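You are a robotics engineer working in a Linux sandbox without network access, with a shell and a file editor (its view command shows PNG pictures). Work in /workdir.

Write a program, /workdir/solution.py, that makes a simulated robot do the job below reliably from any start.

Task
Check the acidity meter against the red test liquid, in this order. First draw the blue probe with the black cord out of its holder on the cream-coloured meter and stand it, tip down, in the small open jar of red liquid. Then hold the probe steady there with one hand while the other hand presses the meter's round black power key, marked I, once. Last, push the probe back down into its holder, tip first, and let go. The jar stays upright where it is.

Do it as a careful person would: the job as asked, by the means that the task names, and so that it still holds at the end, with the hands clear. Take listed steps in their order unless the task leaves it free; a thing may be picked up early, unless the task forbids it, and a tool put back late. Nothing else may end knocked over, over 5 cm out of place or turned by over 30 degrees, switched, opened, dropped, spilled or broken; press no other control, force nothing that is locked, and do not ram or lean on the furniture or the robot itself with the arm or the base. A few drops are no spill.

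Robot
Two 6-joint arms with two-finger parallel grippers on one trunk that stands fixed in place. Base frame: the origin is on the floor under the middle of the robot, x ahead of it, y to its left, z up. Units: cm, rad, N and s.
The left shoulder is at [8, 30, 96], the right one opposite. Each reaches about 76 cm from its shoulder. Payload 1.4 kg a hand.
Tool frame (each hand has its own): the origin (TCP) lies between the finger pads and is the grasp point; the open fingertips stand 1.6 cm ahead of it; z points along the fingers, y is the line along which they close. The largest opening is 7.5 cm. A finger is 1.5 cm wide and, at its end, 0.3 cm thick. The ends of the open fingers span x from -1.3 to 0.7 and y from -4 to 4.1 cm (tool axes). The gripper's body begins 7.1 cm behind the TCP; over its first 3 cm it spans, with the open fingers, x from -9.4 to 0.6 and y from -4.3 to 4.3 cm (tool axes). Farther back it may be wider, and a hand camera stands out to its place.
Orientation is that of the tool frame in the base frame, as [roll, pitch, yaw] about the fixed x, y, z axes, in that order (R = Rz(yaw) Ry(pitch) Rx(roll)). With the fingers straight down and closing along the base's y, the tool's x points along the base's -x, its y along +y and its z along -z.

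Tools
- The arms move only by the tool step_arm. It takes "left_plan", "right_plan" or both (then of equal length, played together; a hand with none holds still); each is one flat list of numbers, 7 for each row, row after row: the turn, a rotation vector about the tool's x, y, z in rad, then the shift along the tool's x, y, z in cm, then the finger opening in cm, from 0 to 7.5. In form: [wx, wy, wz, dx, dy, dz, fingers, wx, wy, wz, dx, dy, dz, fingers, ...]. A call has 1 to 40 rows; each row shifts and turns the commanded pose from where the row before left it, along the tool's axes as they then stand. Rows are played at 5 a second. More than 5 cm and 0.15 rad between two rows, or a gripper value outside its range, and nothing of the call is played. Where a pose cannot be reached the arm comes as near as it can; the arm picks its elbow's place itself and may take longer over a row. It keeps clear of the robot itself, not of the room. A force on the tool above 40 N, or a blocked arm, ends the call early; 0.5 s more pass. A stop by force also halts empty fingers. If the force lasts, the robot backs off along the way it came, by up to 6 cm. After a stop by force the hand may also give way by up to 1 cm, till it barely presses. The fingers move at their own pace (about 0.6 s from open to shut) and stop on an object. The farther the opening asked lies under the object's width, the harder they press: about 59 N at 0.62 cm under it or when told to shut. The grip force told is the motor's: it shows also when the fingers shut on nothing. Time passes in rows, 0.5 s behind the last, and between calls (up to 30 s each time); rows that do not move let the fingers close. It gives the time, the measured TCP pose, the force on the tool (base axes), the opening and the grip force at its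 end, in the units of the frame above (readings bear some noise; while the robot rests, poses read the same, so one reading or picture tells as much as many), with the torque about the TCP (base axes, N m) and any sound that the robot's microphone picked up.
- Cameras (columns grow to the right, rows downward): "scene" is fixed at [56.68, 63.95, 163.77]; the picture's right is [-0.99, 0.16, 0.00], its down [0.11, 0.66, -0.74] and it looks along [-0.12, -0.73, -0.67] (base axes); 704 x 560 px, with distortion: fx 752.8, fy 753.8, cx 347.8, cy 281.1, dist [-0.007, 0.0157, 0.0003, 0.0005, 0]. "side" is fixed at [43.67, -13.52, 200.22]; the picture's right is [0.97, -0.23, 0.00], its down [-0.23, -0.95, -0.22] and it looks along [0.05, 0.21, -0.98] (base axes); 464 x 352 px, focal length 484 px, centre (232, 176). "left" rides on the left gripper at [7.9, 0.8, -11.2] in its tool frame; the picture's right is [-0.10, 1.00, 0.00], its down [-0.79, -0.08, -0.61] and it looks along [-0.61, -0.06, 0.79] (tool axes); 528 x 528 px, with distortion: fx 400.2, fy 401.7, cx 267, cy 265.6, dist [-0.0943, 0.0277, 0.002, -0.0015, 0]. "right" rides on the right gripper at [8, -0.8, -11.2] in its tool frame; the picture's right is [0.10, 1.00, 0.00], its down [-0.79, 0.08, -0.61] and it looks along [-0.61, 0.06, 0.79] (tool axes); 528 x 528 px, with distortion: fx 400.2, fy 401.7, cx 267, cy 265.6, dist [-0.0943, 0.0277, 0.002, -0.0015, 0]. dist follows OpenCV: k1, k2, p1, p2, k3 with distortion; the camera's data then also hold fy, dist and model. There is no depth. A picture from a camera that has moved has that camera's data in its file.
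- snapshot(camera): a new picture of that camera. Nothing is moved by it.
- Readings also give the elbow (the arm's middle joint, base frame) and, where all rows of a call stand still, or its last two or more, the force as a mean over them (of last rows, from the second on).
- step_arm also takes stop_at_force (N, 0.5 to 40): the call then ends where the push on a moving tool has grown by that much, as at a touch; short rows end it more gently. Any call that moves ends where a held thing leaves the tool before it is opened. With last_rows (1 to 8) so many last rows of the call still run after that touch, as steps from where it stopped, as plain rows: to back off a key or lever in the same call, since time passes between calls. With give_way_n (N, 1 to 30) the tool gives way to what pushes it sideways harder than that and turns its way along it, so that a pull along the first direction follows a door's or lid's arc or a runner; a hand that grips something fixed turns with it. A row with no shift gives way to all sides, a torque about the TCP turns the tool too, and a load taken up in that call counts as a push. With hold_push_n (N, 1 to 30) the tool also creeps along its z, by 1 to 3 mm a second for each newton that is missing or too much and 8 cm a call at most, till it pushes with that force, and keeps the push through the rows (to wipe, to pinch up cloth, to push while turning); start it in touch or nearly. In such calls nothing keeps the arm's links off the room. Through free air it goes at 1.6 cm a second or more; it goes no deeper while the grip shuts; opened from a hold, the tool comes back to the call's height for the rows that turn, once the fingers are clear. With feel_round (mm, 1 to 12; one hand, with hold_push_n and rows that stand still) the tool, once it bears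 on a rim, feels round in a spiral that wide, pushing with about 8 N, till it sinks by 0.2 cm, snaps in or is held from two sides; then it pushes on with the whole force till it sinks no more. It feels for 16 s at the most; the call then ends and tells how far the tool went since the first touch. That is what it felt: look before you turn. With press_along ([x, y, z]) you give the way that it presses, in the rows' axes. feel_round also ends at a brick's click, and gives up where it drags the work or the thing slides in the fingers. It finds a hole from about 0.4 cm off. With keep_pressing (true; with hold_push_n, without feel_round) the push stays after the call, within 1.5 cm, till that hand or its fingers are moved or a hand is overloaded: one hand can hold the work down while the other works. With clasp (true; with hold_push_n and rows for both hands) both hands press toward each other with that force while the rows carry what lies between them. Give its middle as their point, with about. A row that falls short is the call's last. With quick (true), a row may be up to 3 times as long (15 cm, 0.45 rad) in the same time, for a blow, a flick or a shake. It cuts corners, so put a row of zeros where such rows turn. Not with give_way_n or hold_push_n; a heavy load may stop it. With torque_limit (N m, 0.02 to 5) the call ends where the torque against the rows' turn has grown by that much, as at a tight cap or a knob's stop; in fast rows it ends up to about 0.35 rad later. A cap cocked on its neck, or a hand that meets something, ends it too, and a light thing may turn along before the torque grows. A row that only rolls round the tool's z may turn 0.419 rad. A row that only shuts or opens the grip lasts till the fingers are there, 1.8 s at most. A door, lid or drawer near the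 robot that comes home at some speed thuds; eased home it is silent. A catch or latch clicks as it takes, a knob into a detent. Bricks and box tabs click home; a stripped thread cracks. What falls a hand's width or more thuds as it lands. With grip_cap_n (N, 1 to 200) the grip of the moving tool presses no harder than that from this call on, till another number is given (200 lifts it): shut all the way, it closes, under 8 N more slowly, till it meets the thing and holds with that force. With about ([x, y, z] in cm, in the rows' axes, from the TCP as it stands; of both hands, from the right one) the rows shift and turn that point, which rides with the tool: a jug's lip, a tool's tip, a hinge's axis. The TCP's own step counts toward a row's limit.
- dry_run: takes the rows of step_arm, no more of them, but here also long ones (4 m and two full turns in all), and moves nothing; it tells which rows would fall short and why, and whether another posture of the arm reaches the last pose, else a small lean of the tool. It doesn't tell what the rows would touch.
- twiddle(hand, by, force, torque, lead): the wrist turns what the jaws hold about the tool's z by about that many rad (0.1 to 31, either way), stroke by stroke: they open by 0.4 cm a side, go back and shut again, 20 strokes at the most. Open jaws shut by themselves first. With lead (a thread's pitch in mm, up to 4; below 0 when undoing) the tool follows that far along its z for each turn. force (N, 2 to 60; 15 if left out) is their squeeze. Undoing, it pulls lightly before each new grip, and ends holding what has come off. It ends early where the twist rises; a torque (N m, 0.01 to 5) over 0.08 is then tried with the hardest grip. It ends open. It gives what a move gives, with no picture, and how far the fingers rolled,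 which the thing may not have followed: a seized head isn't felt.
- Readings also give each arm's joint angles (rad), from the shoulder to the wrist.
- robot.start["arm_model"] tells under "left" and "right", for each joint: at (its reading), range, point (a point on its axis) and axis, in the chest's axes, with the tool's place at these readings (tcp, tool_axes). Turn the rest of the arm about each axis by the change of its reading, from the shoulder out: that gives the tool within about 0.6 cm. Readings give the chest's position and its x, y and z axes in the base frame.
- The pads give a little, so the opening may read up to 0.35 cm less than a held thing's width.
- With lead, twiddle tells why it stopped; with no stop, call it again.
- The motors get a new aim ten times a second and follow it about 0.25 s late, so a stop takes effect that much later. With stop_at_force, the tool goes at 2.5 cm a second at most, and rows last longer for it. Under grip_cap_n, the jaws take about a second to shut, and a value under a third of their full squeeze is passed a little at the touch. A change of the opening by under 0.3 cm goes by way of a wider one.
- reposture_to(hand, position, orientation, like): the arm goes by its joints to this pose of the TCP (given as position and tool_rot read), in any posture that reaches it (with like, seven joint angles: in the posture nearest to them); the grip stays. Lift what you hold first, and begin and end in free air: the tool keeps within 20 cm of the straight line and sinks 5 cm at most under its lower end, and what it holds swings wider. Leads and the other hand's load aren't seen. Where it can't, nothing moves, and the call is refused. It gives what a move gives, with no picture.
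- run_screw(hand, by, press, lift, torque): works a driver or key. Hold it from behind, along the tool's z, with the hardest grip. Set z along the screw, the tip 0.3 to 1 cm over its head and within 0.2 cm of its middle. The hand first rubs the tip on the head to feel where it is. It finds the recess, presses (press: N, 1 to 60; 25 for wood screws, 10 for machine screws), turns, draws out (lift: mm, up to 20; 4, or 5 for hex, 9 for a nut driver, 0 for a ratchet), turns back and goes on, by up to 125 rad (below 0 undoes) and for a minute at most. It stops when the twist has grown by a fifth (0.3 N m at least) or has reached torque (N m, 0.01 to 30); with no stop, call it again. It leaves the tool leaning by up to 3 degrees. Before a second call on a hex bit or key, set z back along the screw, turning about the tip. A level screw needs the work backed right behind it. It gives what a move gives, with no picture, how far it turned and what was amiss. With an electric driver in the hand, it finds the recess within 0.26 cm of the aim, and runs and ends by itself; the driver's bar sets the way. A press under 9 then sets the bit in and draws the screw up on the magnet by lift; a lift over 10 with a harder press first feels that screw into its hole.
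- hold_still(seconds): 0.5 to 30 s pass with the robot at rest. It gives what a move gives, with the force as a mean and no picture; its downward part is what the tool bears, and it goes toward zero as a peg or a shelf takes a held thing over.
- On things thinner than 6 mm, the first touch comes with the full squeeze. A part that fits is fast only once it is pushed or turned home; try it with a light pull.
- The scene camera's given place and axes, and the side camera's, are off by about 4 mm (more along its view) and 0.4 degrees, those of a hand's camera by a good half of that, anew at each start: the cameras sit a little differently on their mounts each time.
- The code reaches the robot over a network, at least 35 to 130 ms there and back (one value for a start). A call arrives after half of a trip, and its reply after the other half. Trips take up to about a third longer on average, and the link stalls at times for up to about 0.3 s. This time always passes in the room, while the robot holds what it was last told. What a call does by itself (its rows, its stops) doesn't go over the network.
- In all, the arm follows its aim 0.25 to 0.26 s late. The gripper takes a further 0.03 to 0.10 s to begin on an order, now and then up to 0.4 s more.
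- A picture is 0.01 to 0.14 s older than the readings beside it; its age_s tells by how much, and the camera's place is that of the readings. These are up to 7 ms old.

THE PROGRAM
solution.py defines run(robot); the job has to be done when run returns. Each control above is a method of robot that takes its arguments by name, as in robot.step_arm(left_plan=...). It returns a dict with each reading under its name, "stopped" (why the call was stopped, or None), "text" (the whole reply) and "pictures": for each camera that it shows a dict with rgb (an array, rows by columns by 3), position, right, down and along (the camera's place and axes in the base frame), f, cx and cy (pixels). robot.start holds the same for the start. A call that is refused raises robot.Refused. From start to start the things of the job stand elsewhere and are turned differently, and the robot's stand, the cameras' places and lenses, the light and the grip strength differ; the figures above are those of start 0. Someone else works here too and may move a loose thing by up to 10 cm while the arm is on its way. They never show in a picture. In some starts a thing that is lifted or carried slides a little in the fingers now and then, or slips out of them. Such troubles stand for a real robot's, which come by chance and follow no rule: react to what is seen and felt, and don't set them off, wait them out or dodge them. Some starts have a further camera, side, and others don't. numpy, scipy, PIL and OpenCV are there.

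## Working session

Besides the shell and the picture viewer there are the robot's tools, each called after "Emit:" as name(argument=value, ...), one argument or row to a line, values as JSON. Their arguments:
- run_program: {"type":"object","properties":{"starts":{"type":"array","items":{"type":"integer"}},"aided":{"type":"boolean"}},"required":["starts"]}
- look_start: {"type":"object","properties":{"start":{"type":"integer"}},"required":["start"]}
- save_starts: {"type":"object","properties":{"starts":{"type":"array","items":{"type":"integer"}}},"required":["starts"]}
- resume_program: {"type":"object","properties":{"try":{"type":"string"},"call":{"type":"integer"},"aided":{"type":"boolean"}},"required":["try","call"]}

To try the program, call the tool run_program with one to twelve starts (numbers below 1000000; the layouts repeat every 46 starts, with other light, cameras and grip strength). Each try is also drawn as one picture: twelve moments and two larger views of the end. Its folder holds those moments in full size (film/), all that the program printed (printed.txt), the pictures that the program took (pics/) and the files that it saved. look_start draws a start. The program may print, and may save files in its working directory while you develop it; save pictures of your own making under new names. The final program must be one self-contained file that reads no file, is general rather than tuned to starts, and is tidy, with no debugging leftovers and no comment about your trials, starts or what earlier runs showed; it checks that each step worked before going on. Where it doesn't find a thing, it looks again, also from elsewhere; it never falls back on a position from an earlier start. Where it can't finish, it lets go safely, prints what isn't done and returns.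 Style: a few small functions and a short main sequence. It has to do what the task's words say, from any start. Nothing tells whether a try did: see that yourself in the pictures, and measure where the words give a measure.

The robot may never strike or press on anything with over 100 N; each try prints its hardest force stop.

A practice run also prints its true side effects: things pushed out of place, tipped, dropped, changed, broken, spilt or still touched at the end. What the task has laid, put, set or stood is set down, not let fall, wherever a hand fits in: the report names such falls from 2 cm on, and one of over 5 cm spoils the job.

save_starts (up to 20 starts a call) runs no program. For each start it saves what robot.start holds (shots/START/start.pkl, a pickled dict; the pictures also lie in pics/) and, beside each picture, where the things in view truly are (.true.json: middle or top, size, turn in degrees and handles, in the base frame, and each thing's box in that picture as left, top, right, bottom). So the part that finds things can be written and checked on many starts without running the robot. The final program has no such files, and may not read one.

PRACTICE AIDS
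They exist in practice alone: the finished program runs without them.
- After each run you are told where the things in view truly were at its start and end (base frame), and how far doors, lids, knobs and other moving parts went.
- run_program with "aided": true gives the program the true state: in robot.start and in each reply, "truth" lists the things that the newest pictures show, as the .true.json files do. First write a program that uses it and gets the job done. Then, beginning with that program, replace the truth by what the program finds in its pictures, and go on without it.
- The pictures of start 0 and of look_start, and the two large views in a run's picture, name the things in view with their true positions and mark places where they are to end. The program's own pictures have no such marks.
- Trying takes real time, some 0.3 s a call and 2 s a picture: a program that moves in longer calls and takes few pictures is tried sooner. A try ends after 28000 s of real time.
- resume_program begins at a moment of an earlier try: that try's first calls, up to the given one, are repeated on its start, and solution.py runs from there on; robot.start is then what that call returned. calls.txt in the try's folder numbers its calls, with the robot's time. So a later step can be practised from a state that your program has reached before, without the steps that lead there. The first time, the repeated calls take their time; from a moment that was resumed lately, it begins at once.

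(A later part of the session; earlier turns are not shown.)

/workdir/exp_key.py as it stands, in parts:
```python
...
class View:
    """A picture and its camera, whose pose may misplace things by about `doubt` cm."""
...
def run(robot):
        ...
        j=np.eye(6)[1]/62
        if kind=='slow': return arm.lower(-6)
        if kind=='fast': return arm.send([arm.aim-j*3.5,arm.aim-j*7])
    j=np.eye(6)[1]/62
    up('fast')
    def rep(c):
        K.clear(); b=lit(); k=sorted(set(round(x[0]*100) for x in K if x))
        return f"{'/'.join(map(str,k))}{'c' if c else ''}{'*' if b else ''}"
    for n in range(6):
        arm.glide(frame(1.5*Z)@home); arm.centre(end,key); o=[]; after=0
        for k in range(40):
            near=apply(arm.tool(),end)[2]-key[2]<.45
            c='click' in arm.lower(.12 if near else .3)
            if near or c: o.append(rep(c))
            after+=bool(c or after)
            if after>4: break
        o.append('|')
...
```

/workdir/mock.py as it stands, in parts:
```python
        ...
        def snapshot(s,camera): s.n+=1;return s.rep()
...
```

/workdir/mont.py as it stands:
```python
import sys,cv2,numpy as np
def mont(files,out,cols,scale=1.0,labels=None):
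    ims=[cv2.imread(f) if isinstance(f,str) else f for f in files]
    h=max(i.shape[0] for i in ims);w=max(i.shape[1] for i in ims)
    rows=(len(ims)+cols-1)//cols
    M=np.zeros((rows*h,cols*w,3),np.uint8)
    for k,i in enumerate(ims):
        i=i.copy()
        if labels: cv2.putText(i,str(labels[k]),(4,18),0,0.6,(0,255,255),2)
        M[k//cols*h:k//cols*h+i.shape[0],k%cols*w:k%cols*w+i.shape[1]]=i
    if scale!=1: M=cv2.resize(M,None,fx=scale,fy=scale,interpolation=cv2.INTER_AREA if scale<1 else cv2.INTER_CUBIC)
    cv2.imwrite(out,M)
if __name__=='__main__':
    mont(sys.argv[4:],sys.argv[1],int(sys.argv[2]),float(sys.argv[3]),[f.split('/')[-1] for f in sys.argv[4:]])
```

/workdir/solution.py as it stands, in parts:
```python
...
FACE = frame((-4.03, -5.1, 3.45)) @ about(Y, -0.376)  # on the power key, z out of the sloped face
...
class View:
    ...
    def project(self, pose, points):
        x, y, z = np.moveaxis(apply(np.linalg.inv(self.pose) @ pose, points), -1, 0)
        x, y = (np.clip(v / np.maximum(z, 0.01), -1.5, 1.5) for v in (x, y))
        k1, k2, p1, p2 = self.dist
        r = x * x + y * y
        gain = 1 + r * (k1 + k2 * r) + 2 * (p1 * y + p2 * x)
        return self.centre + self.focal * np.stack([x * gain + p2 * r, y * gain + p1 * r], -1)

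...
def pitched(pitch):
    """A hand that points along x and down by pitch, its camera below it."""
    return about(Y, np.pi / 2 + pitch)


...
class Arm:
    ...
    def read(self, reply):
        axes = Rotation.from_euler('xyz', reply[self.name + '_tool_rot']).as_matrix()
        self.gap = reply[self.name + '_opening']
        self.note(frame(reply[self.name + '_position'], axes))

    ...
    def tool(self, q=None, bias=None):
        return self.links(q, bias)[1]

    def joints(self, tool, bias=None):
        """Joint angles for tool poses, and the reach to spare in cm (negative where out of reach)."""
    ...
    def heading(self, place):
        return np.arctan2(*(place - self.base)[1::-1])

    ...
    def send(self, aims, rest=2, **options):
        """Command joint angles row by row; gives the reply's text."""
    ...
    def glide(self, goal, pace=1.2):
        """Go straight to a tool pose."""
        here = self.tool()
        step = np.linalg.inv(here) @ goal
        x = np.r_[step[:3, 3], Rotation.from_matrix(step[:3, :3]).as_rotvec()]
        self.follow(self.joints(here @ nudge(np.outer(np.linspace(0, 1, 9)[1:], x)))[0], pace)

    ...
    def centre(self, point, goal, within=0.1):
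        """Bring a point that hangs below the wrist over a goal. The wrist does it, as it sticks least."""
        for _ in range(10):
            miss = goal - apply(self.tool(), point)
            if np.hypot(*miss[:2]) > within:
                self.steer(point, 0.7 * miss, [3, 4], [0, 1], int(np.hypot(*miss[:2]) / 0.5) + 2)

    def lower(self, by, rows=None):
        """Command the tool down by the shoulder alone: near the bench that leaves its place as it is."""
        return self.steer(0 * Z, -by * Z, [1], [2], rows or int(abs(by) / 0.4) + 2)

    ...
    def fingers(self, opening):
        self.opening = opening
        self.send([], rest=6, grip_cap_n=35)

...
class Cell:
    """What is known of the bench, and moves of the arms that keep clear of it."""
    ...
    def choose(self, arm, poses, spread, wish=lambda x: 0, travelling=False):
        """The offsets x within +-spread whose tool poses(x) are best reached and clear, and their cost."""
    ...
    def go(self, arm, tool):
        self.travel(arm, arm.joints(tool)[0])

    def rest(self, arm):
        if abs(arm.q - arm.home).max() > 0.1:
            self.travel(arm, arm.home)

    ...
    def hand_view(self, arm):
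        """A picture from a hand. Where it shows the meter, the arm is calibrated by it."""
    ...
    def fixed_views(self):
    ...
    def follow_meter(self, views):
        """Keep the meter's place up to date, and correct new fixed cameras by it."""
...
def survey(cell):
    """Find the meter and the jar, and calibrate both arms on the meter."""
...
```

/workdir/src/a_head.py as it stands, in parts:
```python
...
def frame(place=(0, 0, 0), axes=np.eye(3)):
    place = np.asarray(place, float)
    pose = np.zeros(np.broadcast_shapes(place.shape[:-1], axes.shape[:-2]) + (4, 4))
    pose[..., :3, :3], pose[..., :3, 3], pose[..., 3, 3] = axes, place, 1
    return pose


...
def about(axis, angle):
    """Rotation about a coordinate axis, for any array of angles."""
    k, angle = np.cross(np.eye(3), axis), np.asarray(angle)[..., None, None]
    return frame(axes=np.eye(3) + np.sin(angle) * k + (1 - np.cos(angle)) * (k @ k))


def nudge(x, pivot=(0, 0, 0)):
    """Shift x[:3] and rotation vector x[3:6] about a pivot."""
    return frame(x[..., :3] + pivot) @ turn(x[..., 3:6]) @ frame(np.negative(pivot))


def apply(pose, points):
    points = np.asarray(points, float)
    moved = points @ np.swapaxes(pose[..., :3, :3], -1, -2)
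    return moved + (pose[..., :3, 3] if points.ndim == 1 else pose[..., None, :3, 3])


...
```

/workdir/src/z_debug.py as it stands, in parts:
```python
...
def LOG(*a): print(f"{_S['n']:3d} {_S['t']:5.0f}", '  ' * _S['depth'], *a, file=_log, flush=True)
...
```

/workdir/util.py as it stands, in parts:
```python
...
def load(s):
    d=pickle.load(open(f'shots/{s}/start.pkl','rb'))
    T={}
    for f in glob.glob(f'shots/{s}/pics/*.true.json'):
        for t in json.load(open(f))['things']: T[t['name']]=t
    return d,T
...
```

View /workdir/runs/021_start9/film.png

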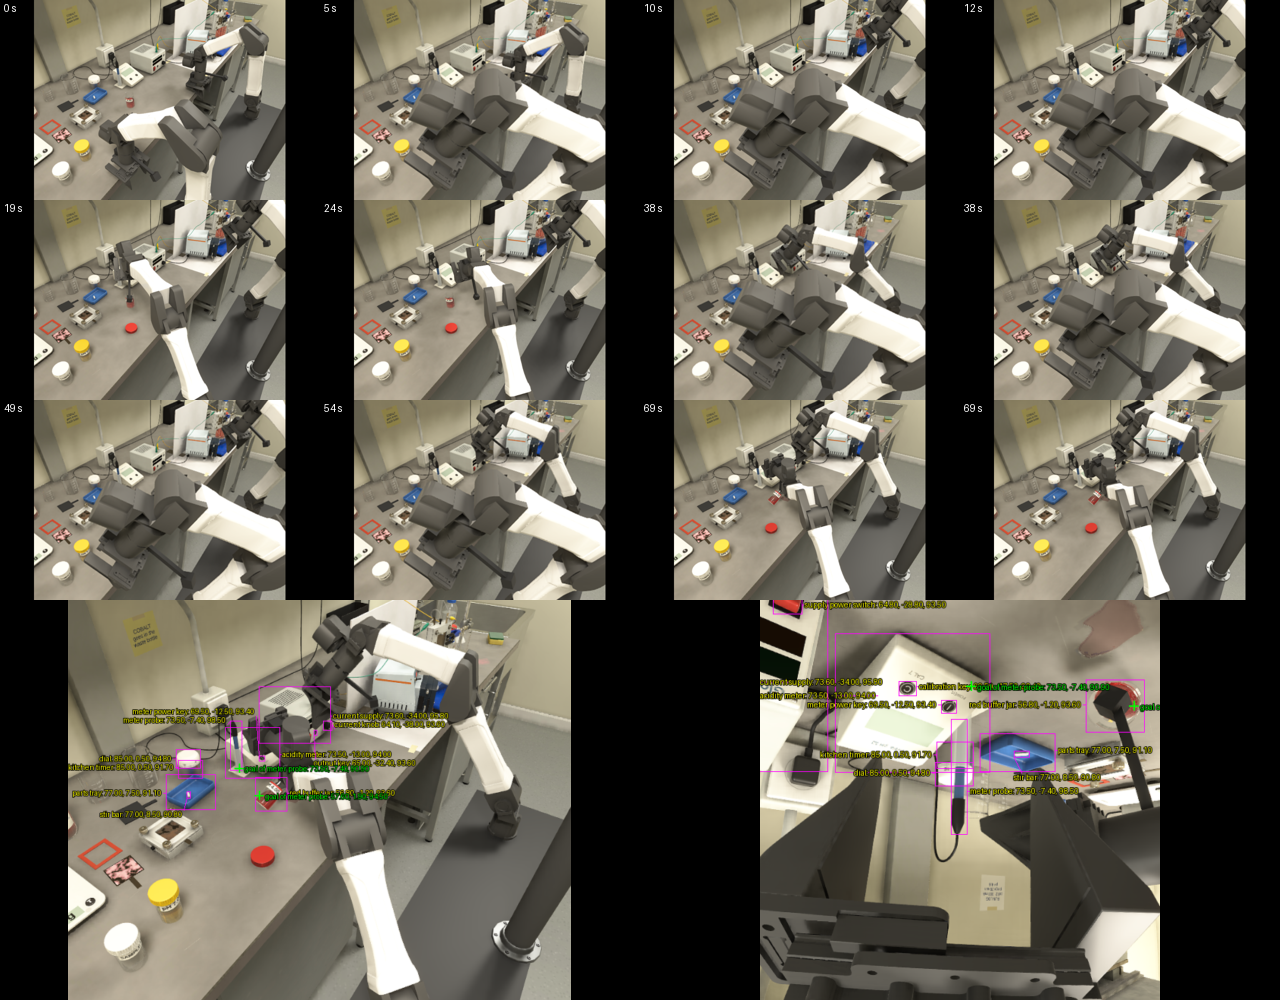

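```bash
cd /workdir && cat > lg.sh <<'EOF'
#!/bin/bash
# brief log: lg.sh run [pattern-to-drop]
sed '/Traceback/,$d' runs/$1/log.txt | grep -vE "${2:-choose |calib|fingers|watch|  gap |jar \[}" | sed 's/  */ /g; s/\[ /[/g; s/ \]/]/g; s/ lag \[[^]]*\]//; s/ gap [0-9.]*$//; s/ gap [0-9.]* err/ e/' | cut -c1-150
EOF
for s in 10 12; do echo "== $s"; ./lg.sh 021_start$s "calib|fingers|watch|  gap |steer|press \[|probe \[" | awk '/ jar /{k=$0; sub(/.*TRUE/,"",k); if(k==l) next; l=k} {print}' | sed -n '14,34p' | cut -c1-100; done; for s in 0 1 2 5 6 8 10 12 41; do echo "== $s: $(grep -E 'press \[' runs/021_start$s/log.txt | wc -l) steps"; grep -B1 -E "display" runs/021_start$s/log.txt | grep display | sed 's/  */ /g'; grep -E "press \[.*True" runs/021_start$s/log.txt | sed 's/  */ /g'; done
```

```text
== 10
 24 44 follow r [-44.92 -31.64 24.71] [-17. 59. -2.] e [-0.12 0.23 -0.02]
 24 44 choose_carrier
 24 44 choose l [0.27 -0.28 -0.17 0.06] cost 1.0 gap 3.2 spare 1.4
 24 44 choose r [0. 0. 0. 0.] cost 0.0 gap 4.7 spare 3.8
 24 44 choose r [0.3 -0.02 7.14 0.03 0.18] cost 1.8 gap 5.2 spare 2.8
 25 49 follow r [-16.28 -13.9 17.12] [35. 55. 1.] e [0. -0.09 -0.02]
 25 49 take left
 26 52 choose l [0.52] cost 3.6 gap 1.8 spare 1.0
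 28 63 follow l [-6.49 0.24 13.72] [-2. 1. -0.] e [-0.15 0.09 0.31]
 32 63 choose l [0.53] cost 4.1 gap 1.6 spare 0.9
 33 72 follow l [-0.36 0.36 13.65] [-1. 1. -0.] e [-0.13 0.1 0.43]
 34 74 draw left
 34 74 choose l [0. 0.79] cost 1.6 gap 3.0 spare 1.3
 35 81 follow l [-0.2 0.34 8.73] [-0. -4. -3.] e [0.05 0.15 -0.63]
 41 85 stand_in_jar left
 42 90 follow r [-44.94 -32.14 24.7] [-19. 59. -3.] e [-0.11 0.11 -0.1]
 42 90 choose l [0. 0.] cost 0.0 gap 3.5 spare 9.5
 44 102 follow l [-19.06 7.45 8.58] [-35. 1. -0.] e [-0.09 0.01 -0.91]
 45 103 choose r [0.17 -0.04 2.68 0.02 0.03] cost 0.2 gap 5.3 spare 11.7
 46 108 follow r [-30.13 -2.3 16.88] [45. 46. 1.] e [0.02 -0.02 -0.33]
 50 108 choose l [0. 0.01] cost 0.0 gap 3.5 spare 9.3
== 12
 24 48 follow r [-44.73 -37.3 25.11] [-17. 57. 3.] e [0.04 -0.01 0.07]
 24 48 choose_carrier
 24 48 choose l [0.22 -0.2 -0.1 0.04] cost 0.5 gap 3.4 spare 1.5
 24 48 choose r [0.01 0. -0. 0.] cost 0.0 gap 4.7 spare 1.5
 24 48 choose r [0.21 -0.06 7.06 0.01 0.17] cost 2.2 gap 4.6 spare 3.4
 25 55 follow r [-15.92 -13.8 16.39] [33. 52. 0.] e [0.07 -0.06 -0.1]
 25 55 take left
 26 58 choose l [0.01] cost 6.9 gap 0.9 spare 4.3
 27 67 follow l [-5.65 3.19 13.66] [-26. 6. 0.] e [-0.01 0.37 -0.25]
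 31 67 choose l [0.01] cost 6.7 gap 0.9 spare 4.2
 32 74 follow l [-0.63 -0.11 13.34] [-27. 6. -1.] e [-0.27 -0.22 0.07]
 33 77 draw left
 33 77 choose l [0. 0.] cost 7.5 gap 0.8 spare 1.1
 34 85 follow l [-0.16 0.24 8.6] [-27. 7. 0.] e [0.04 0.14 -0.79]
 40 89 stand_in_jar left
 41 96 follow r [-44.89 -37.42 25.14] [-18. 57. 2.] e [-0.06 0.08 0.02]
 41 96 choose l [0. 0.] cost 0.0 gap 3.6 spare 11.8
 43 108 follow l [-20.39 5.39 8.98] [-33. 5. -0.] e [-0.04 0.06 -0.51]
 43 108 choose r [0.23 -0.04 2.84 -0.02 0.03] cost 0.3 gap 5.4 spare 11.1
 44 113 follow r [-29.49 -5.89 17.19] [50. 45. -1.] e [0.07 -0.13 -0.21]
 48 113 choose l [0. 0.] cost 0.1 gap 3.3 spare 11.8
== 0: 13 steps
 87 165 display 0.0 0.13142857142857142
 81 158 press [-0.05 -0.05 -0.11] True 0.97
== 1: 38 steps
 79 157 display 0.0 0.0
110 202 display 0.0 0.0
135 241 display 0.0 0.0
 73 150 press [ 0.03 0.15 -0.09] True 0.36
104 196 press [ 0.23 -0.06 -0.15] True -0.13
129 234 press [ 0.11 -0.01 -0.13] True -1.0
== 2: 24 steps
 80 158 display 0.0 0.0
106 198 display 0.0 0.10047619047619048
 74 150 press [-0.19 0.05 -0.07] True 1.14
100 190 press [-0.01 0.01 -0.15] True 0.94
== 5: 42 steps
102 221 display 0.0 0.0
132 270 display 0.0 0.0
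159 315 display 0.0 0.07285714285714286
 96 213 press [0.35 0.03 0.07] True 0.54
126 262 press [ 0.18 0.07 -0.1 ] True -1.0
153 308 press [-0.01 0.01 -0.01] True -0.54
== 6: 29 steps
 87 175 display 0.0 0.0
111 210 display 0.0 0.0
133 242 display 0.0 0.12761904761904763
 81 167 press [-0.03 -0.04 0.06] True 1.08
105 204 press [-0. 0.05 0.06] True 1.18
127 236 press [-0.08 -0.13 0.07] True 1.04
== 8: 12 steps
 81 171 display 0.0 0.08619047619047619
 75 164 press [-0.07 -0.02 0.03] True 1.27
== 10: 20 steps
 80 154 display 0.0 0.0
103 190 display 0.0 0.1
 74 147 press [-0.1 0.02 -0.02] True 1.0
 97 182 press [-0.15 0.16 -0.02] True 1.32
== 12: 13 steps
 84 170 display 0.0 0.1357142857142857
 78 162 press [-0.08 0.02 -0.19] True 1.1
== 41: 19 steps
104 200 display 0.0 0.0
128 237 display 0.0 0.10380952380952381
 98 193 press [-0.09 0. 0.01] True 0.9
122 229 press [-0.04 0.02 -0.05] True 0.76
```

```bash
cd /workdir; for r in 012 013 014 015 016 017 018 019; do echo "== $r"; cut -c1-210 runs/${r}_start0/printed.txt | head -12; done
```

```text
== 012
start ['time_s: 146.0', 'heard: click']
  key [0.13]
0 [63.37, -7.32, 95.53] [-2.9, -1.6, 3.6] ['time_s: 147.5']
  key [0.13]
-0.3 [63.4, -7.28, 95.53] [-1.9, -0.3, 3.8] ['time_s: 149.0']
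  key [0.13]
-0.3 [63.49, -7.22, 95.55] [-0.5, 0.2, 4.2] ['time_s: 150.6']
  key [0.13]
-0.3 [63.51, -7.18, 95.54] [-0.9, -0.5, 3.9] ['time_s: 152.1']
  key [0.13]
0 [63.52, -7.18, 95.54] [-1.1, -0.2, 3.7] ['time_s: 153.5']
  key [0.13]
== 013
start ['time_s: 150.4']
151.6 [] 152.8 [] 154.1 [] 155.3 [] 156.5 [] 157.8 [] 159.0 [] 160.2 [] 161.4 [] 162.7 [] 163.9 [] 165.1 [] 166.3 [] 167.6 [] 168.8 [] 170.1 [] 171.3 [] 172.5 [] 173.8 [] 175.0 [] 176.2 [] 177.4 [] 178.7 [] 179
== 014
slow release FLIP False | press True 7 ok 1.5
fast release ok False | press True 7 ok 1.4
slow release ok False | press True 4 ok 0.9
fast release ok False | press True 5 ok 1.1
slow release ok False | press True 7 ok 1.1
fast release ok False | press True 4 ok 0.9
slow release ok False | press True 5 ok 1.0
fast release ok False | press True 5 ok 1.2
slow release ok False | press True 5 ok 0.8
fast release ok False | press True 5 ok 1.1
slow release ok False | press True 5 ok 1.0
fast release ok False | press True 5 ok 0.8
== 015
{'step': '........D..........DD.n.', 'slam': '.DDDDDD.D.D..DDDD.D.DDn.', 'mid': '...D..DD...DD..nDDn.D..n'}
== 016
1* 1* 2* 3* 7c 11 12 13 13 | 13 13 13 8* 8* 8* 6* 8* 7* 6* 4* 0* 0* 0* 0*
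2* 2* 3* 6/7c 13 13 13 13 | 13 13 13 11 11 6 4 3 2 0/1 0
1 1 2 3 8c* 12* 13* 13* 13* | 13* 13* 12* 11* 7* 0* 0* 0* 1* 0* 0* 0* 0*
0* 0* 2* 6c 7 8 10* 13* | 13 13* 13* 13* 12* 13 11/12 10 8 5/6 0 0 0 0 0
0 0 0/1 1/2 10c* 11* 12* 13* 13* | 13* 13* 13 13 13 12 10/11 13* 12* 11* 6* 4* 0* 0* 0* 0* 0*
2* 2* 6c 7 8 12/13 13 | 13 13 8 5/6 5 5 4/5 11* 10* 9* 4* 0* 0*
== 017
zero dq(mrad) 0,0,0,0,0,0,0 0,0,0,-1,0,0,0 0,0,0,0,0,0,0 0,0,0,0,0,0,0 0,0,0,0,0,0,0 0,0,0,-2,0,0,0  dz [0.01 0.01 0.01 0.   0.01 0.  ]
j2 tiny dq(mrad) 0,1,0,-2,2,0,0 0,0,0,0,0,0,0 0,0,0,0,0,0,0 0,0,0,0,1,0,0 0,0,0,0,-5,0,0 0,0,0,0,0,0,0  dz [-0.01  0.01  0.01  0.    0.07 -0.02]
j2 dq(mrad) 0,0,0,0,0,0,0 1,0,0,-1,3,0,0 0,-1,0,0,-5,0,0 0,0,0,0,2,0,0 0,0,0,-2,5,0,0 -1,0,0,-4,4,0,0 1,0,0,0,-6,0,0 -1,-7,0,4,-1,0,0 0,0,0,0,0,0,0 0,-2,0,-4,8,0,0 1,0,0,-3,4,0,0  dz [ 0.01 -0.01  0.15 -0.01 -0
j4 tiny dq(mrad) 0,-2,0,0,0,0,0 -1,0,0,-5,2,0,0 0,0,0,0,0,0,0 0,0,0,0,0,0,0 0,0,0,0,0,0,0 0,-2,0,0,-2,-2,0  dz [0.04 0.18 0.03 0.02 0.02 0.06]
j4 dq(mrad) 0,0,0,0,0,0,2 0,-1,0,4,-19,0,0 1,-2,0,3,-16,0,-2 -1,0,0,0,-3,0,2 0,0,0,0,-16,-3,-2 0,0,0,-1,-3,0,0 -2,0,0,0,-4,0,0 2,0,0,0,-16,-2,0 0,-2,0,1,-7,0,0  dz [0.04 0.32 0.22 0.03 0.37 0.14 0.08 0.28 0.11]
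j4 dq(mrad) 0,0,0,0,12,2,0 0,0,0,-1,16,0,0 -2,0,0,1,0,-2,0 2,0,0,-5,16,0,0 0,0,0,0,10,0,0 0,-2,0,7,-2,0,0 0,0,0,-2,14,0,0 1,0,0,0,14,0,0 -1,-1,0,4,-3,0,0  dz [-0.21 -0.28  0.01 -0.15 -0.15 -0.2  -0.22 -0.23 -0.
== 018
Traceback (most recent call last):
  File "solution.py", line 425, in run
    go([-3.5,-7]); state,d=lit(); out={}
                           ~~~^^
  File "solution.py", line 418, in lit
    r=robot.snapshot(camera='scene'); T.update({t['name']:np.array(t['centre']) for t in r['truth']})
                                                                   ~^^^^^^^^^^
KeyError: 'centre'
== 019
Traceback (most recent call last):
  File "solution.py", line 441, in run
    c=go([.6+.3*k,-2.2,-2.2,0])
  File "solution.py", line 424, in go
    def go(ds,way=j): return 'click' in arm.send(arm.aim+np.outer(ds,way))
                                        ~~~~~~~~^^^^^^^^^^^^^^^^^^^^^^^^^^
  File "solution.py", line 347, in send
    reply = self.robot.step_arm(**{self.name + '_plan': np.ravel(rows[k:k + 40]).tolist()}, **options)
```

```bash
cd /workdir && cat > exp_key4_tail.py <<'EOF'

def writing2(cell, arm):
    view = cell.hand_view(arm)
    grid = np.stack(np.meshgrid(np.linspace(3.4, 6.1, 30), np.linspace(-6, 1, 70), 0), -1)[:, :, 0]
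    light = cv2.remap(view.tones['light'], view.project(cell.meter @ FACE, grid).astype('f4'), None, cv2.INTER_LINEAR)
    return np.mean(light < 0.65 * np.median(light))

def run(robot):
    cell = Cell(robot); survey(cell); arm = cell.right
    tips = np.array([(0.75, y, 1.7) for y in (1.25, -1.25)])
    arm.fingers(2.2); out = {}; S = []
    def rolled(level, lift, kind):
        n = (cell.meter @ FACE)[:3, 2] @ level[..., :3, :3]
        axis = np.cross(Y, n) if kind == 'face' else Z / abs(n[..., :1])
        return level @ nudge(np.concatenate([0 * n, axis * lift / 2.5], -1), tips[1])
    for n in range(13):
        kind, rows = (('tool', 8), ('face', 8), ('tool', 20), ('face', 20))[n % 4]
        face = cell.meter @ FACE; key = face[:3, 3]
        def flat(x):
            hand = about(Z, arm.heading(key) + x[:, 0]) @ pitched(0.5 + x[:, 1])
            m = face[:3, 2] @ hand[:, :3, :3]
            return frame(key - 0.15 * face[:3, 2]) @ hand @ about(Z, np.arctan(m[:, 1] / m[:, 0])) @ frame(-tips[0])
        def poses(x):
            return frame(np.outer((6, 1.5, 0.8), Z)) @ rolled(flat(x), 0.5, kind)[:, None]
        (far, near, _), x, _ = cell.choose(arm, poses, [0.6, 0.3])
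        level = flat(x[None])[0]; start = rolled(level, 0.5, kind)
        if n == 0: cell.go(arm, far)
        else: arm.glide(far)
        cell.follow_meter(cell.fixed_views()[:1]); S.append(writing2(cell, arm))
        if n: 
            ok = (S[-1] > .04) != (S[-2] > .04); out[last] = out.get(last, '') + ('.' if ok else 'X') + ('' if clicked else 'n'); LOG('RESULT', last, ok, S[-1])
        if n == 12: break
        arm.glide(near); rest = apply(start, tips[1]); arm.centre(tips[1], rest)
        a = 'click' in arm.lower(apply(arm.tool(), tips[1])[2] - rest[2] + 2.0, 14)
        where = lambda: apply(np.linalg.inv(cell.meter @ FACE) @ arm.tool(), tips).ravel()
        LOG('landed', where(), a, 'pitch', x + (0, .5))
        q = arm.joints(np.array([rolled(level, h, kind) for h in np.linspace(0.5, -0.08, rows + 1)]))[0]
        aims = arm.aim + q - q[0]
        clicked = 'click' in arm.send(aims[1:]); LOG('pressed', where(), clicked)
        b = 'click' in arm.send(aims[::-rows // 4]); LOG('released', where(), b)
        c = 'click' in arm.lower(-6, 4); last = kind + str(rows)
    print(out)
EOF
python - <<'EOF'
s=''.join(open(f'src/{p}.py').read() for p in ['a_head','b_vision','c_arm','d_job'])+open('exp_key4_tail.py').read()+open('src/z_debug.py').read()
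open('solution.py','w').write(s)
exec(open('src/a_head.py').read())
n=np.array([-.6,0,-.8]);ax=np.cross(Y,n);print(np.cross(ax,Y)@n, np.cross(Z/.6,Y)@n)
print(list(range(9))[::-8//4], list(range(21))[::-20//4])
EOF
```

```text
1.0 1.0
[8, 6, 4, 2, 0] [20, 15, 10, 5, 0]
```

Emit:
run_program(
  starts=[1,5,6,10,41],
  aided=true,
)

```text
start 1: the program ran to its end; ended at 329 s after 147 calls; force stops 0; side effects: none; picture: runs/022_start1/film.png
truly, at the start (base frame, cm): meter probe middle [68.5, 7.6, 98.5], turned -90.0 degrees; red buffer jar middle [48.7, 22.3, 93.7], turned -170.0 degrees; meter power key middle [64.5, 2.5, 93.4], slid to -0.0 (shut 0.0, open 0.2); probe holder top [68.5, 7.6, 90.9], turned -90.0 degrees; tube clamp lever middle [37.4, -48.5, 101.0], turned to -0.0 degrees (shut 0.0, open 70.0); pump inlet tube middle [36.5, -47.2, 93.3]; tube connector middle [34.7, -47.9, 90.7], turned -52.0 degrees; red screw cap middle [42.0, 29.0, 90.7], turned -90.0 degrees; pump track shoe middle [38.4, -54.5, 99.5], slid to -0.0 (shut 0.0, open 0.6); pump direction switch middle [41.3, -49.5, 103.9], turned to 0.0 degrees (shut -25.0, open 25.0); pump rotor middle [38.7, -54.4, 96.2], turned to 0.0 degrees (shut 0.0, open 360.0); feed tube middle [32.4, -62.0, 94.7]; pump speed knob middle [43.8, -56.6, 104.1], turned to 135.0 degrees (shut 0.0, open 270.0); peristaltic pump middle [46.4, -52.0, 98.2], turned -73.0 degrees; yellow screw cap middle [47.0, 50.0, 97.1], turned -90.0 degrees; yellow buffer jar middle [47.0, 50.0, 93.7], turned -90.0 degrees
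truly, at the end (base frame, cm): meter probe middle [68.9, 8.0, 98.5], turned -90.0 degrees; red buffer jar middle [48.7, 22.3, 93.7], turned -170.0 degrees; meter power key middle [64.7, 3.0, 93.4], slid to -0.0 (shut 0.0, open 0.2); probe holder top [68.9, 8.0, 90.9], turned -92.0 degrees; calibration key middle [64.5, -2.0, 93.4], slid to -0.0 (shut 0.0, open 0.2); acidity meter middle [68.7, 2.4, 94.0], turned -92.0 degrees; supply power switch middle [59.8, -13.8, 93.5], turned to -12.0 degrees (shut -12.0, open 12.0); green banana plug middle [62.7, -20.2, 102.5], turned -90.0 degrees; current supply middle [68.6, -19.0, 95.8], turned -90.0 degrees; current supply cord middle [80.9, -8.6, 91.0]; dial middle [80.0, 15.5, 94.8], turned to 0.0 degrees (shut 0.0, open 355.0); kitchen timer middle [80.0, 15.5, 91.7], turned -90.0 degrees; current supply plug middle [88.2, -6.0, 97.5], turned -90.0 degrees; parts tray middle [72.0, 22.5, 91.1], turned -86.0 degrees; probe cord middle [86.5, 8.7, 93.7]; yellow banana plug middle [64.5, -24.0, 102.5], turned -90.0 degrees
truly, parts that move: meter power key slides from 0 (shut) to 2 (open) mm: -0 at the start, -0 to 1.2 on the way, -0 at the end; tube clamp lever turns from 0 (shut) to 70 (open) degrees: -0 at the start, -0 to -0 on the way, -0 at the end; pump track shoe slides from 0 (shut) to 6 (open) mm: -0 at the start, -0 to -0 on the way, -0 at the end; pump direction switch turns from -25 (shut) to 25 (open) degrees: 0 at the start, 0 to 0 on the way, 0 at the end; pump rotor turns from 0 (shut) to 360 (open) degrees: 0 at the start, 0 to 0 on the way, 0 at the end; pump speed knob turns from 0 (shut) to 270 (open) degrees: 135 at the start, 135 to 135 on the way, 135 at the end; calibration key slides from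 0 (shut) to 2 (open) mm: -0 at the start, -0 to -0 on the way, -0 at the end; supply power switch turns from -12 (shut) to 12 (open) degrees: -12 at the start, -12 to -12 on the way, -12 at the end
{'tool8': '...n', 'face8': 'XX.', 'tool20': 'XXn.', 'face20': 'XXX'}

start 5: the program ran to its end; ended at 353 s after 143 calls; force stops 0; side effects: none; picture: runs/022_start5/film.png
truly, at the start (base frame, cm): meter probe middle [78.5, -2.4, 98.5], turned -90.0 degrees; red buffer jar middle [45.4, -2.0, 93.7], turned 90.0 degrees; meter power key middle [74.5, -7.5, 93.4], slid to -0.0 (shut 0.0, open 0.2); probe holder top [78.5, -2.4, 90.9], turned -90.0 degrees; red screw cap middle [52.0, 19.0, 90.7], turned -90.0 degrees; yellow buffer jar middle [57.0, 40.0, 93.7], turned -90.0 degrees; yellow screw cap middle [57.0, 40.0, 97.1], turned -90.0 degrees; sample jar middle [55.0, 50.0, 93.7], turned -90.0 degrees; white screw cap middle [55.0, 50.0, 97.1], turned -90.0 degrees; tube clamp lever middle [47.4, -58.5, 101.0], turned to -0.0 degrees (shut 0.0, open 70.0); current knob middle [69.1, -33.0, 93.6], turned to 0.0 degrees (shut 0.0, open 270.0); thumb nut middle [69.5, 30.0, 93.3], turned -90.0 degrees; output key middle [70.0, -27.4, 93.6], slid to -0.0 (shut 0.0, open 0.2); thumb nut middle [69.5, 22.0, 93.3], turned -90.0 degrees; supply power switch middle [69.8, -23.8, 93.5], turned to -12.0 degrees (shut -12.0, open 12.0); counter zero key middle [70.0, -34.2, 98.3], slid to -0.0 (shut 0.0, open 0.2)
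truly, at the end (base frame, cm): meter probe middle [78.5, -2.4, 98.5], turned -90.0 degrees; red buffer jar middle [45.4, -2.0, 93.7], turned 90.0 degrees; meter power key middle [74.6, -7.5, 93.4], slid to -0.0 (shut 0.0, open 0.2); probe holder top [78.5, -2.4, 90.9], turned -90.0 degrees; calibration key middle [74.6, -12.5, 93.4], slid to -0.0 (shut 0.0, open 0.2); acidity meter middle [78.5, -8.0, 94.0], turned -90.0 degrees; supply power switch middle [69.8, -23.8, 93.5], turned to -12.0 degrees (shut -12.0, open 12.0); output key middle [70.0, -27.4, 93.6], slid to -0.0 (shut 0.0, open 0.2); current supply middle [78.6, -29.0, 95.8], turned -90.0 degrees; green banana plug middle [72.7, -30.2, 102.5], turned -90.0 degrees; current supply cord middle [90.9, -18.6, 91.0]; dial middle [90.0, 5.5, 94.8], turned to 0.0 degrees (shut 0.0, open 355.0); kitchen timer middle [90.0, 5.5, 91.7], turned -90.0 degrees; yellow banana plug middle [74.5, -34.0, 102.5], turned -90.0 degrees; current supply plug middle [98.2, -16.0, 97.5], turned -90.0 degrees; current knob middle [69.1, -33.0, 93.6], turned to 0.0 degrees (shut 0.0, open 270.0)
truly, parts that move: meter power key slides from 0 (shut) to 2 (open) mm: -0 at the start, -0 to 1.2 on the way, -0 at the end; tube clamp lever turns from 0 (shut) to 70 (open) degrees: -0 at the start, -0 to -0 on the way, -0 at the end; current knob turns from 0 (shut) to 270 (open) degrees: 0 at the start, 0 to 0 on the way, 0 at the end; output key slides from 0 (shut) to 2 (open) mm: -0 at the start, -0 to -0 on the way, -0 at the end; supply power switch turns from -12 (shut) to 12 (open) degrees: -12 at the start, -12 to -12 on the way, -12 at the end; counter zero key slides from 0 (shut) to 2 (open) mm: -0 at the start, -0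 to -0 on the way, -0 at the end; pump speed knob turns from 0 (shut) to 270 (open) degrees: 135 at the start, 135 to 135 on the way, 135 at the end; calibration key slides from 0 (shut) to 2 (open) mm: -0 at the start, -0 to -0 on the way, -0 at the end
{'tool8': 'XnXnXn', 'face8': 'XXnXn', 'tool20': 'XnXnXn', 'face20': 'XnXnXn'}

start 6: the program ran to its end; ended at 320 s after 156 calls; force stops 0; side effects: none; picture: runs/022_start6/film.png
truly, at the start (base frame, cm): meter probe middle [68.5, -12.4, 98.5], turned -90.0 degrees; red buffer jar middle [49.9, 8.8, 93.7], turned -91.0 degrees; meter power key middle [64.5, -17.5, 93.4], slid to -0.0 (shut 0.0, open 0.2); probe holder top [68.5, -12.4, 90.9], turned -90.0 degrees; yellow screw cap middle [47.0, 30.0, 97.1], turned -90.0 degrees; white screw cap middle [45.0, 40.0, 97.1], turned -90.0 degrees; yellow buffer jar middle [47.0, 30.0, 93.7], turned -90.0 degrees; sample jar middle [45.0, 40.0, 93.7], turned -90.0 degrees; red screw cap middle [42.0, 9.0, 90.7], turned -90.0 degrees; thumb nut middle [59.5, 20.0, 93.3], turned -90.0 degrees; green test lead middle [53.6, -56.7, 109.5]; bench scale tare button middle [61.1, 37.6, 91.9], slid to -0.0 (shut 0.0, open 0.2); peristaltic pump middle [46.4, -72.0, 98.2], turned -73.0 degrees; thumb nut middle [59.5, 12.0, 93.3], turned -90.0 degrees; salt-crusted titanium electrode middle [62.7, 28.8, 90.0], turned -98.0 degrees; tube fitting middle [63.5, 21.0, 91.2], turned -90.0 degrees
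truly, at the end (base frame, cm): meter probe middle [70.1, -9.4, 98.5], turned -87.0 degrees; red buffer jar middle [49.9, 8.8, 93.7], turned -91.0 degrees; meter power key middle [67.0, -15.1, 93.4], slid to -0.0 (shut 0.0, open 0.2); probe holder top [70.1, -9.4, 90.9], turned -80.0 degrees; calibration key middle [67.8, -20.0, 93.4], slid to -0.0 (shut 0.0, open 0.2); acidity meter middle [71.0, -14.9, 94.0], turned -80.0 degrees; supply power switch middle [59.8, -33.8, 93.5], turned to -12.0 degrees (shut -12.0, open 12.0); dial middle [80.0, -4.5, 94.8], turned to 0.0 degrees (shut 0.0, open 355.0); current supply cord middle [80.9, -28.6, 91.0]; kitchen timer middle [80.0, -4.5, 91.7], turned -90.0 degrees; output key middle [60.0, -37.4, 93.6], slid to -0.0 (shut 0.0, open 0.2); current supply middle [68.6, -39.0, 95.8], turned -90.0 degrees; green banana plug middle [62.7, -40.2, 102.5], turned -90.0 degrees; parts tray middle [72.0, 2.5, 91.1], turned -86.0 degrees; current supply plug middle [88.2, -26.0, 97.5], turned -90.0 degrees; probe cord middle [87.3, -9.7, 93.7]
truly, parts that move: meter power key slides from 0 (shut) to 2 (open) mm: -0 at the start, -0 to 1.3 on the way, -0 at the end; bench scale tare button slides from 0 (shut) to 2 (open) mm: -0 at the start, -0 to -0 on the way, -0 at the end; counter zero key slides from 0 (shut) to 2 (open) mm: -0 at the start, -0 to -0 on the way, -0 at the end; current knob turns from 0 (shut) to 270 (open) degrees: 0 at the start, 0 to 0 on the way, 0 at the end; output key slides from 0 (shut) to 2 (open) mm: -0 at the start, -0 to -0 on the way, -0 at the end; supply power switch turns from -12 (shut) to 12 (open) degrees: -12 at the start, -12 to -12 on the way, -12 at the end; calibration key slides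 from 0 (shut) to 2 (open) mm: -0 at the start, -0 to -0 on the way, -0 at the end; dial turns from 0 (shut) to 355 (open) degrees: 0 at the start, 0 to 0 on the way, 0 at the end
{'tool8': '...', 'face8': '.XX', 'tool20': 'X.X', 'face20': 'X.X'}

start 10: the program ran to its end; ended at 315 s after 148 calls; force stops 0; side effects: none; picture: runs/022_start10/film.png
truly, at the start (base frame, cm): meter probe middle [68.5, -7.4, 98.5], turned -90.0 degrees; red buffer jar middle [49.8, -0.2, 93.7], turned -122.0 degrees; meter power key middle [64.5, -12.5, 93.4], slid to -0.0 (shut 0.0, open 0.2); probe holder top [68.5, -7.4, 90.9], turned -90.0 degrees; yellow screw cap middle [47.0, 35.0, 97.1], turned -90.0 degrees; yellow buffer jar middle [47.0, 35.0, 93.7], turned -90.0 degrees; white screw cap middle [45.0, 45.0, 97.1], turned -90.0 degrees; sample jar middle [45.0, 45.0, 93.7], turned -90.0 degrees; pump inlet tube middle [36.5, -62.2, 93.3]; red screw cap middle [42.0, 14.0, 90.7], turned -90.0 degrees; tube connector middle [34.7, -62.9, 90.7], turned -52.0 degrees; thumb nut middle [59.5, 25.0, 93.3], turned -90.0 degrees; green test lead middle [53.6, -51.7, 109.5]; peristaltic pump middle [46.4, -67.0, 98.2], turned -73.0 degrees; pump speed knob middle [43.8, -71.6, 104.1], turned to 135.0 degrees (shut 0.0, open 270.0); thumb nut middle [59.5, 17.0, 93.3], turned -90.0 degrees
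truly, at the end (base frame, cm): meter probe middle [69.7, -4.8, 98.5], turned -93.0 degrees; red buffer jar middle [49.8, -0.2, 93.7], turned -122.0 degrees; meter power key middle [65.5, -9.7, 93.4], slid to -0.0 (shut 0.0, open 0.2); probe holder top [69.6, -4.8, 90.9], turned -92.0 degrees; calibration key middle [65.3, -14.7, 93.4], slid to -0.0 (shut 0.0, open 0.2); acidity meter middle [69.4, -10.4, 94.0], turned -92.0 degrees; supply power switch middle [59.8, -28.8, 93.5], turned to -12.0 degrees (shut -12.0, open 12.0); dial middle [80.0, 0.5, 94.8], turned to 0.0 degrees (shut 0.0, open 355.0); kitchen timer middle [80.0, 0.5, 91.7], turned -90.0 degrees; output key middle [60.0, -32.4, 93.6], slid to -0.0 (shut 0.0, open 0.2); current supply cord middle [80.9, -23.6, 91.0]; current supply middle [68.6, -34.0, 95.8], turned -90.0 degrees; parts tray middle [72.0, 7.5, 91.1], turned -86.0 degrees; green banana plug middle [62.7, -35.2, 102.5], turned -90.0 degrees; stir bar middle [72.0, 8.5, 90.8], turned -30.0 degrees; probe cord middle [86.9, -5.4, 93.7]
truly, parts that move: meter power key slides from 0 (shut) to 2 (open) mm: -0 at the start, -0 to 1.3 on the way, -0 at the end; pump speed knob turns from 0 (shut) to 270 (open) degrees: 135 at the start, 135 to 135 on the way, 135 at the end; tube clamp lever turns from 0 (shut) to 70 (open) degrees: -0 at the start, -0 to -0 on the way, -0 at the end; calibration key slides from 0 (shut) to 2 (open) mm: -0 at the start, -0 to -0 on the way, -0 at the end; dial turns from 0 (shut) to 355 (open) degrees: 0 at the start, 0 to 0 on the way, 0 at the end; supply power switch turns from -12 (shut) to 12 (open) degrees: -12 at the start, -12 to -12 on the way, -12 at the end; output key slides from 0 (shut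) to 2 (open) mm: -0 at the start, -0 to -0 on the way, -0 at the end; current knob turns from 0 (shut) to 270 (open) degrees: 0 at the start, 0 to 0 on the way, 0 at the end
{'tool8': 'XXX', 'face8': 'XXX', 'tool20': 'XXX', 'face20': 'XXX'}

start 41: the program ran to its end; ended at 306 s after 147 calls; force stops 0; side effects: none; picture: runs/022_start41/film.png
truly, at the start (base frame, cm): meter probe middle [68.5, -22.4, 98.5], turned -90.0 degrees; red buffer jar middle [50.0, -10.7, 93.7], turned -83.0 degrees; meter power key middle [64.5, -27.5, 93.4], slid to -0.0 (shut 0.0, open 0.2); probe holder top [68.5, -22.4, 90.9], turned -90.0 degrees; white screw cap middle [45.0, 30.0, 97.1], turned -90.0 degrees; sample jar middle [45.0, 30.0, 93.7], turned -90.0 degrees; yellow screw cap middle [47.0, 20.0, 97.1], turned -90.0 degrees; yellow buffer jar middle [47.0, 20.0, 93.7], turned -90.0 degrees; bench scale tare button middle [61.1, 27.6, 91.9], slid to -0.0 (shut 0.0, open 0.2); heat knob middle [57.6, 46.0, 93.2], turned to 0.0 degrees (shut 0.0, open 270.0); red screw cap middle [42.0, -1.0, 90.7], turned -90.0 degrees; thumb nut middle [59.5, 10.0, 93.3], turned -90.0 degrees; green test lead middle [53.6, -66.7, 109.5]; current knob middle [59.1, -53.0, 93.6], turned to 0.0 degrees (shut 0.0, open 270.0); supply power switch middle [59.8, -43.8, 93.5], turned to -12.0 degrees (shut -12.0, open 12.0); salt-crusted titanium electrode middle [62.7, 18.8, 90.0], turned -98.0 degrees
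truly, at the end (base frame, cm): meter probe middle [68.5, -21.4, 98.5], turned -84.0 degrees; red buffer jar middle [50.0, -10.7, 93.7], turned -83.0 degrees; meter power key middle [65.6, -27.2, 93.4], slid to -0.0 (shut 0.0, open 0.2); probe holder top [68.5, -21.4, 90.9], turned -79.0 degrees; calibration key middle [66.5, -32.1, 93.4], slid to -0.0 (shut 0.0, open 0.2); acidity meter middle [69.6, -26.9, 94.0], turned -79.0 degrees; supply power switch middle [59.8, -43.8, 93.5], turned to -12.0 degrees (shut -12.0, open 12.0); output key middle [60.0, -47.4, 93.6], slid to -0.0 (shut 0.0, open 0.2); current supply middle [68.6, -49.0, 95.8], turned -90.0 degrees; current supply cord middle [80.9, -38.6, 91.0]; green banana plug middle [62.7, -50.2, 102.5], turned -90.0 degrees; dial middle [80.0, -14.5, 94.8], turned to 0.0 degrees (shut 0.0, open 355.0); kitchen timer middle [80.0, -14.5, 91.7], turned -90.0 degrees; current supply plug middle [88.2, -36.0, 97.5], turned -90.0 degrees; yellow banana plug middle [64.5, -54.0, 102.5], turned -90.0 degrees; probe cord middle [86.6, -20.5, 93.7]
truly, parts that move: meter power key slides from 0 (shut) to 2 (open) mm: -0 at the start, -0 to 1.3 on the way, -0 at the end; bench scale tare button slides from 0 (shut) to 2 (open) mm: -0 at the start, -0 to -0 on the way, -0 at the end; heat knob turns from 0 (shut) to 270 (open) degrees: 0 at the start, 0 to 0 on the way, 0 at the end; current knob turns from 0 (shut) to 270 (open) degrees: 0 at the start, 0 to 0 on the way, 0 at the end; supply power switch turns from -12 (shut) to 12 (open) degrees: -12 at the start, -12 to -12 on the way, -12 at the end; calibration key slides from 0 (shut) to 2 (open) mm: -0 at the start, -0 to -0 on the way, -0 at the end; dial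 turns from 0 (shut) to 355 (open) degrees: 0 at the start, 0 to 0 on the way, 0 at the end; counter zero key slides from 0 (shut) to 2 (open) mm: -0 at the start, -0 to -0 on the way, -0 at the end
{'tool8': 'XXX', 'face8': '...', 'tool20': 'XXX', 'face20': '..X'}
```

```bash
cd /workdir; for s in 10 41 6 5 1; do echo == $s; grep RESULT runs/022_start$s/log.txt | awk '{printf "%s:%.2f ", $4, $6}'; echo; done; for s in 10 5; do grep -E "landed|pressed|released|METER" runs/022_start$s/log.txt | head -7 | sed 's/  */ /g'; done; python - <<'EOF'
import glob,cv2
from mont import mont
f=[]
for s in (10,41,5):
    p=sorted(glob.glob(f'runs/022_start{s}/pics/*right.png')); f+=p[4:7]
mont([cv2.imread(x)[60:330,100:430] for x in f],'m.png',3)
EOF
```

```text
== 10
tool8:0.00 face8:0.00 tool20:0.00 face20:0.00 tool8:0.00 face8:0.00 tool20:0.00 face20:0.00 tool8:0.00 face8:0.00 tool20:0.00 face20:0.00 
== 41
tool8:0.00 face8:0.13 tool20:0.13 face20:0.00 tool8:0.00 face8:0.13 tool20:0.13 face20:0.00 tool8:0.00 face8:0.14 tool20:0.14 face20:0.14 
== 6
tool8:0.14 face8:0.00 tool20:0.00 face20:0.00 tool8:0.14 face8:0.14 tool20:0.00 face20:0.14 tool8:0.00 face8:0.00 tool20:0.00 face20:0.00 
== 5
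tool8:0.00 face8:0.00 tool20:0.00 face20:0.00 tool8:0.00 face8:0.00 tool20:0.00 face20:0.00 tool8:0.00 face8:0.00 tool20:0.00 face20:0.00 
== 1
tool8:0.13 face8:0.13 tool20:0.13 face20:0.13 tool8:0.00 face8:0.00 tool20:0.00 face20:0.00 tool8:0.13 face8:0.00 tool20:0.13 face20:0.13 
 32 65 landed [ 0.58 -0.24 0.23 -0.03 -2.62 -0.22] False pitch [-0.28 0.51]
 33 67 pressed [ 0.24 -0.02 -0.22 0.33 -2.52 -0.12] True
 34 69 released [ 1.15 -0.04 0.23 0.56 -2.43 -0.2 ] False
 38 76 METER [ 0.06 0.19 -0. ] 0.1
 41 84 landed [-0.04 -0.23 0.23 0.03 -2.68 -0.26] False pitch [-0.26 0.55]
 42 86 pressed [ 0.07 -0.18 -0.29 0.15 -2.68 -0.21] True
 43 88 released [ 0.29 -0.04 0.17 0.39 -2.5 -0.29] False
 31 71 landed [ 0.48 0.02 0.44 0.31 -2.42 -0.04] False pitch [-0.23 0.37]
 32 74 pressed [ 0.33 0.79 0.57 0.69 -1.68 0.58] False
 33 76 released [ 0.83 -0.25 0.43 0.65 -2.7 -0.04] False
 41 95 landed [-0.09 -0.09 0.22 0.13 -2.53 -0.27] False pitch [-0.25 0.4 ]
 42 97 pressed [ 0.38 -0.01 -0.2 0.6 -2.49 -0.15] True
 43 99 released [ 0.34 0.25 0.17 0.57 -2.19 -0.32] False
 50 117 landed [ 0.45 -0.09 0.44 0.34 -2.54 -0.03] False pitch [-0.22 0.35]
```

View /workdir/m.png

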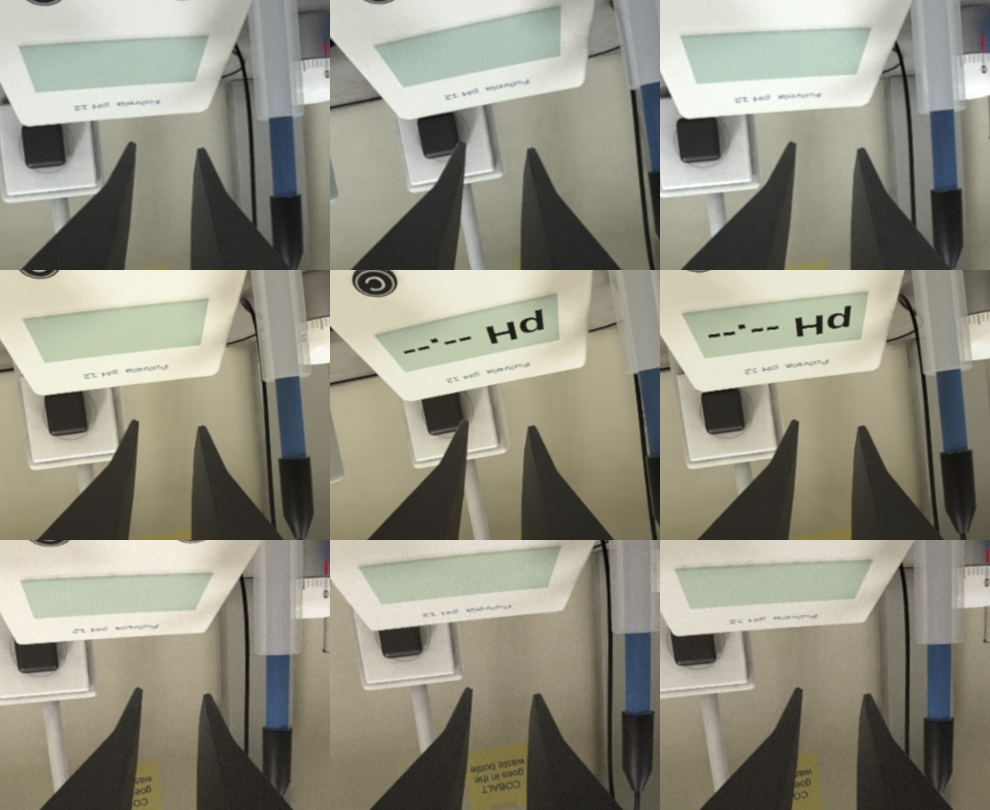

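```bash
cd /workdir; python - <<'EOF'
t=open('exp_key4_tail.py').read()
t=t[:t.index("        arm.glide(near); rest")].replace('range(13)','range(6)').replace("n == 12","n == 5").replace("(('tool', 8), ('face', 8), ('tool', 20), ('face', 20))[n % 4]","(('tool', 12), ('face', 12), ('tool', 1), ('face', 1), ('tool', 3), ('tool', 3))[n]")
t+='''        grid = np.stack(np.meshgrid(np.linspace(3.4, 6.1, 30), np.linspace(-6, 1, 70), 0), -1)[:, :, 0]
        def st(text=''):
            r = robot.snapshot(camera='scene'); v = View(r['pictures']['scene'], 0); v.pose = cell.fixed['scene']
            l = cv2.remap(v.tones['light'], v.project(cell.meter @ FACE, grid).astype('f4'), None, cv2.INTER_LINEAR)
            k = [t for t in r['truth'] if t['name'] == 'meter power key']
            if n == 0 and not text: print(k)
            k = [v for t in k for a, v in t.items() if 'slid' in a or 'joint' in a]
            return f"{k}{'c' if 'click' in text else ''}:{np.mean(l < .75 * np.median(l)):.2f}"
        arm.glide(near); rest = apply(start, tips[1]); arm.centre(tips[1], rest); o = [st()]
        o.append(st(arm.lower(apply(arm.tool(), tips[1])[2] - rest[2] + 2.0, 14)))
        q = arm.joints(np.array([rolled(level, h, kind) for h in np.linspace(0.5, -0.08, 13)]))[0]
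        aims = arm.aim + q - q[0]
        o += ['|'] + [st(arm.send(part)) for part in np.array_split(aims[1:], rows)]
        o += ['|'] + [st(arm.send(part)) for part in np.array_split(aims[-2::-1], rows)]
        o += ['|', st(arm.lower(-6, 4))]; last = kind; clicked = True
        print(kind, *o, flush=True)
    print(S)
'''
s=''.join(open(f'src/{p}.py').read() for p in ['a_head','b_vision','c_arm','d_job'])+t+open('src/z_debug.py').read()
open('solution.py','w').write(s); open('exp_key5_tail.py','w').write(t)
import json,glob
for f in glob.glob('shots/10/pics/*.true.json'):
    print([x for x in json.load(open(f))['things'] if 'power key' in x['name']]);break
EOF
grep -n "truth" exp_key.py | head -3
```

```text
[{'name': 'meter power key', 'centre': [64.5, -12.5, 93.4], 'handles': [[64.5, -12.5, 93.5]], 'moves': 'slides', 'axis': [0.37, 0.0, -0.93], 'now': -0.0, 'shut_open': [0.0, 0.2], 'box': [231, 94, 238, 102]}]
418:            r=robot.snapshot(camera='scene'); K.append([t['now'] for t in r['truth'] if 'power key' in t['name']])
```

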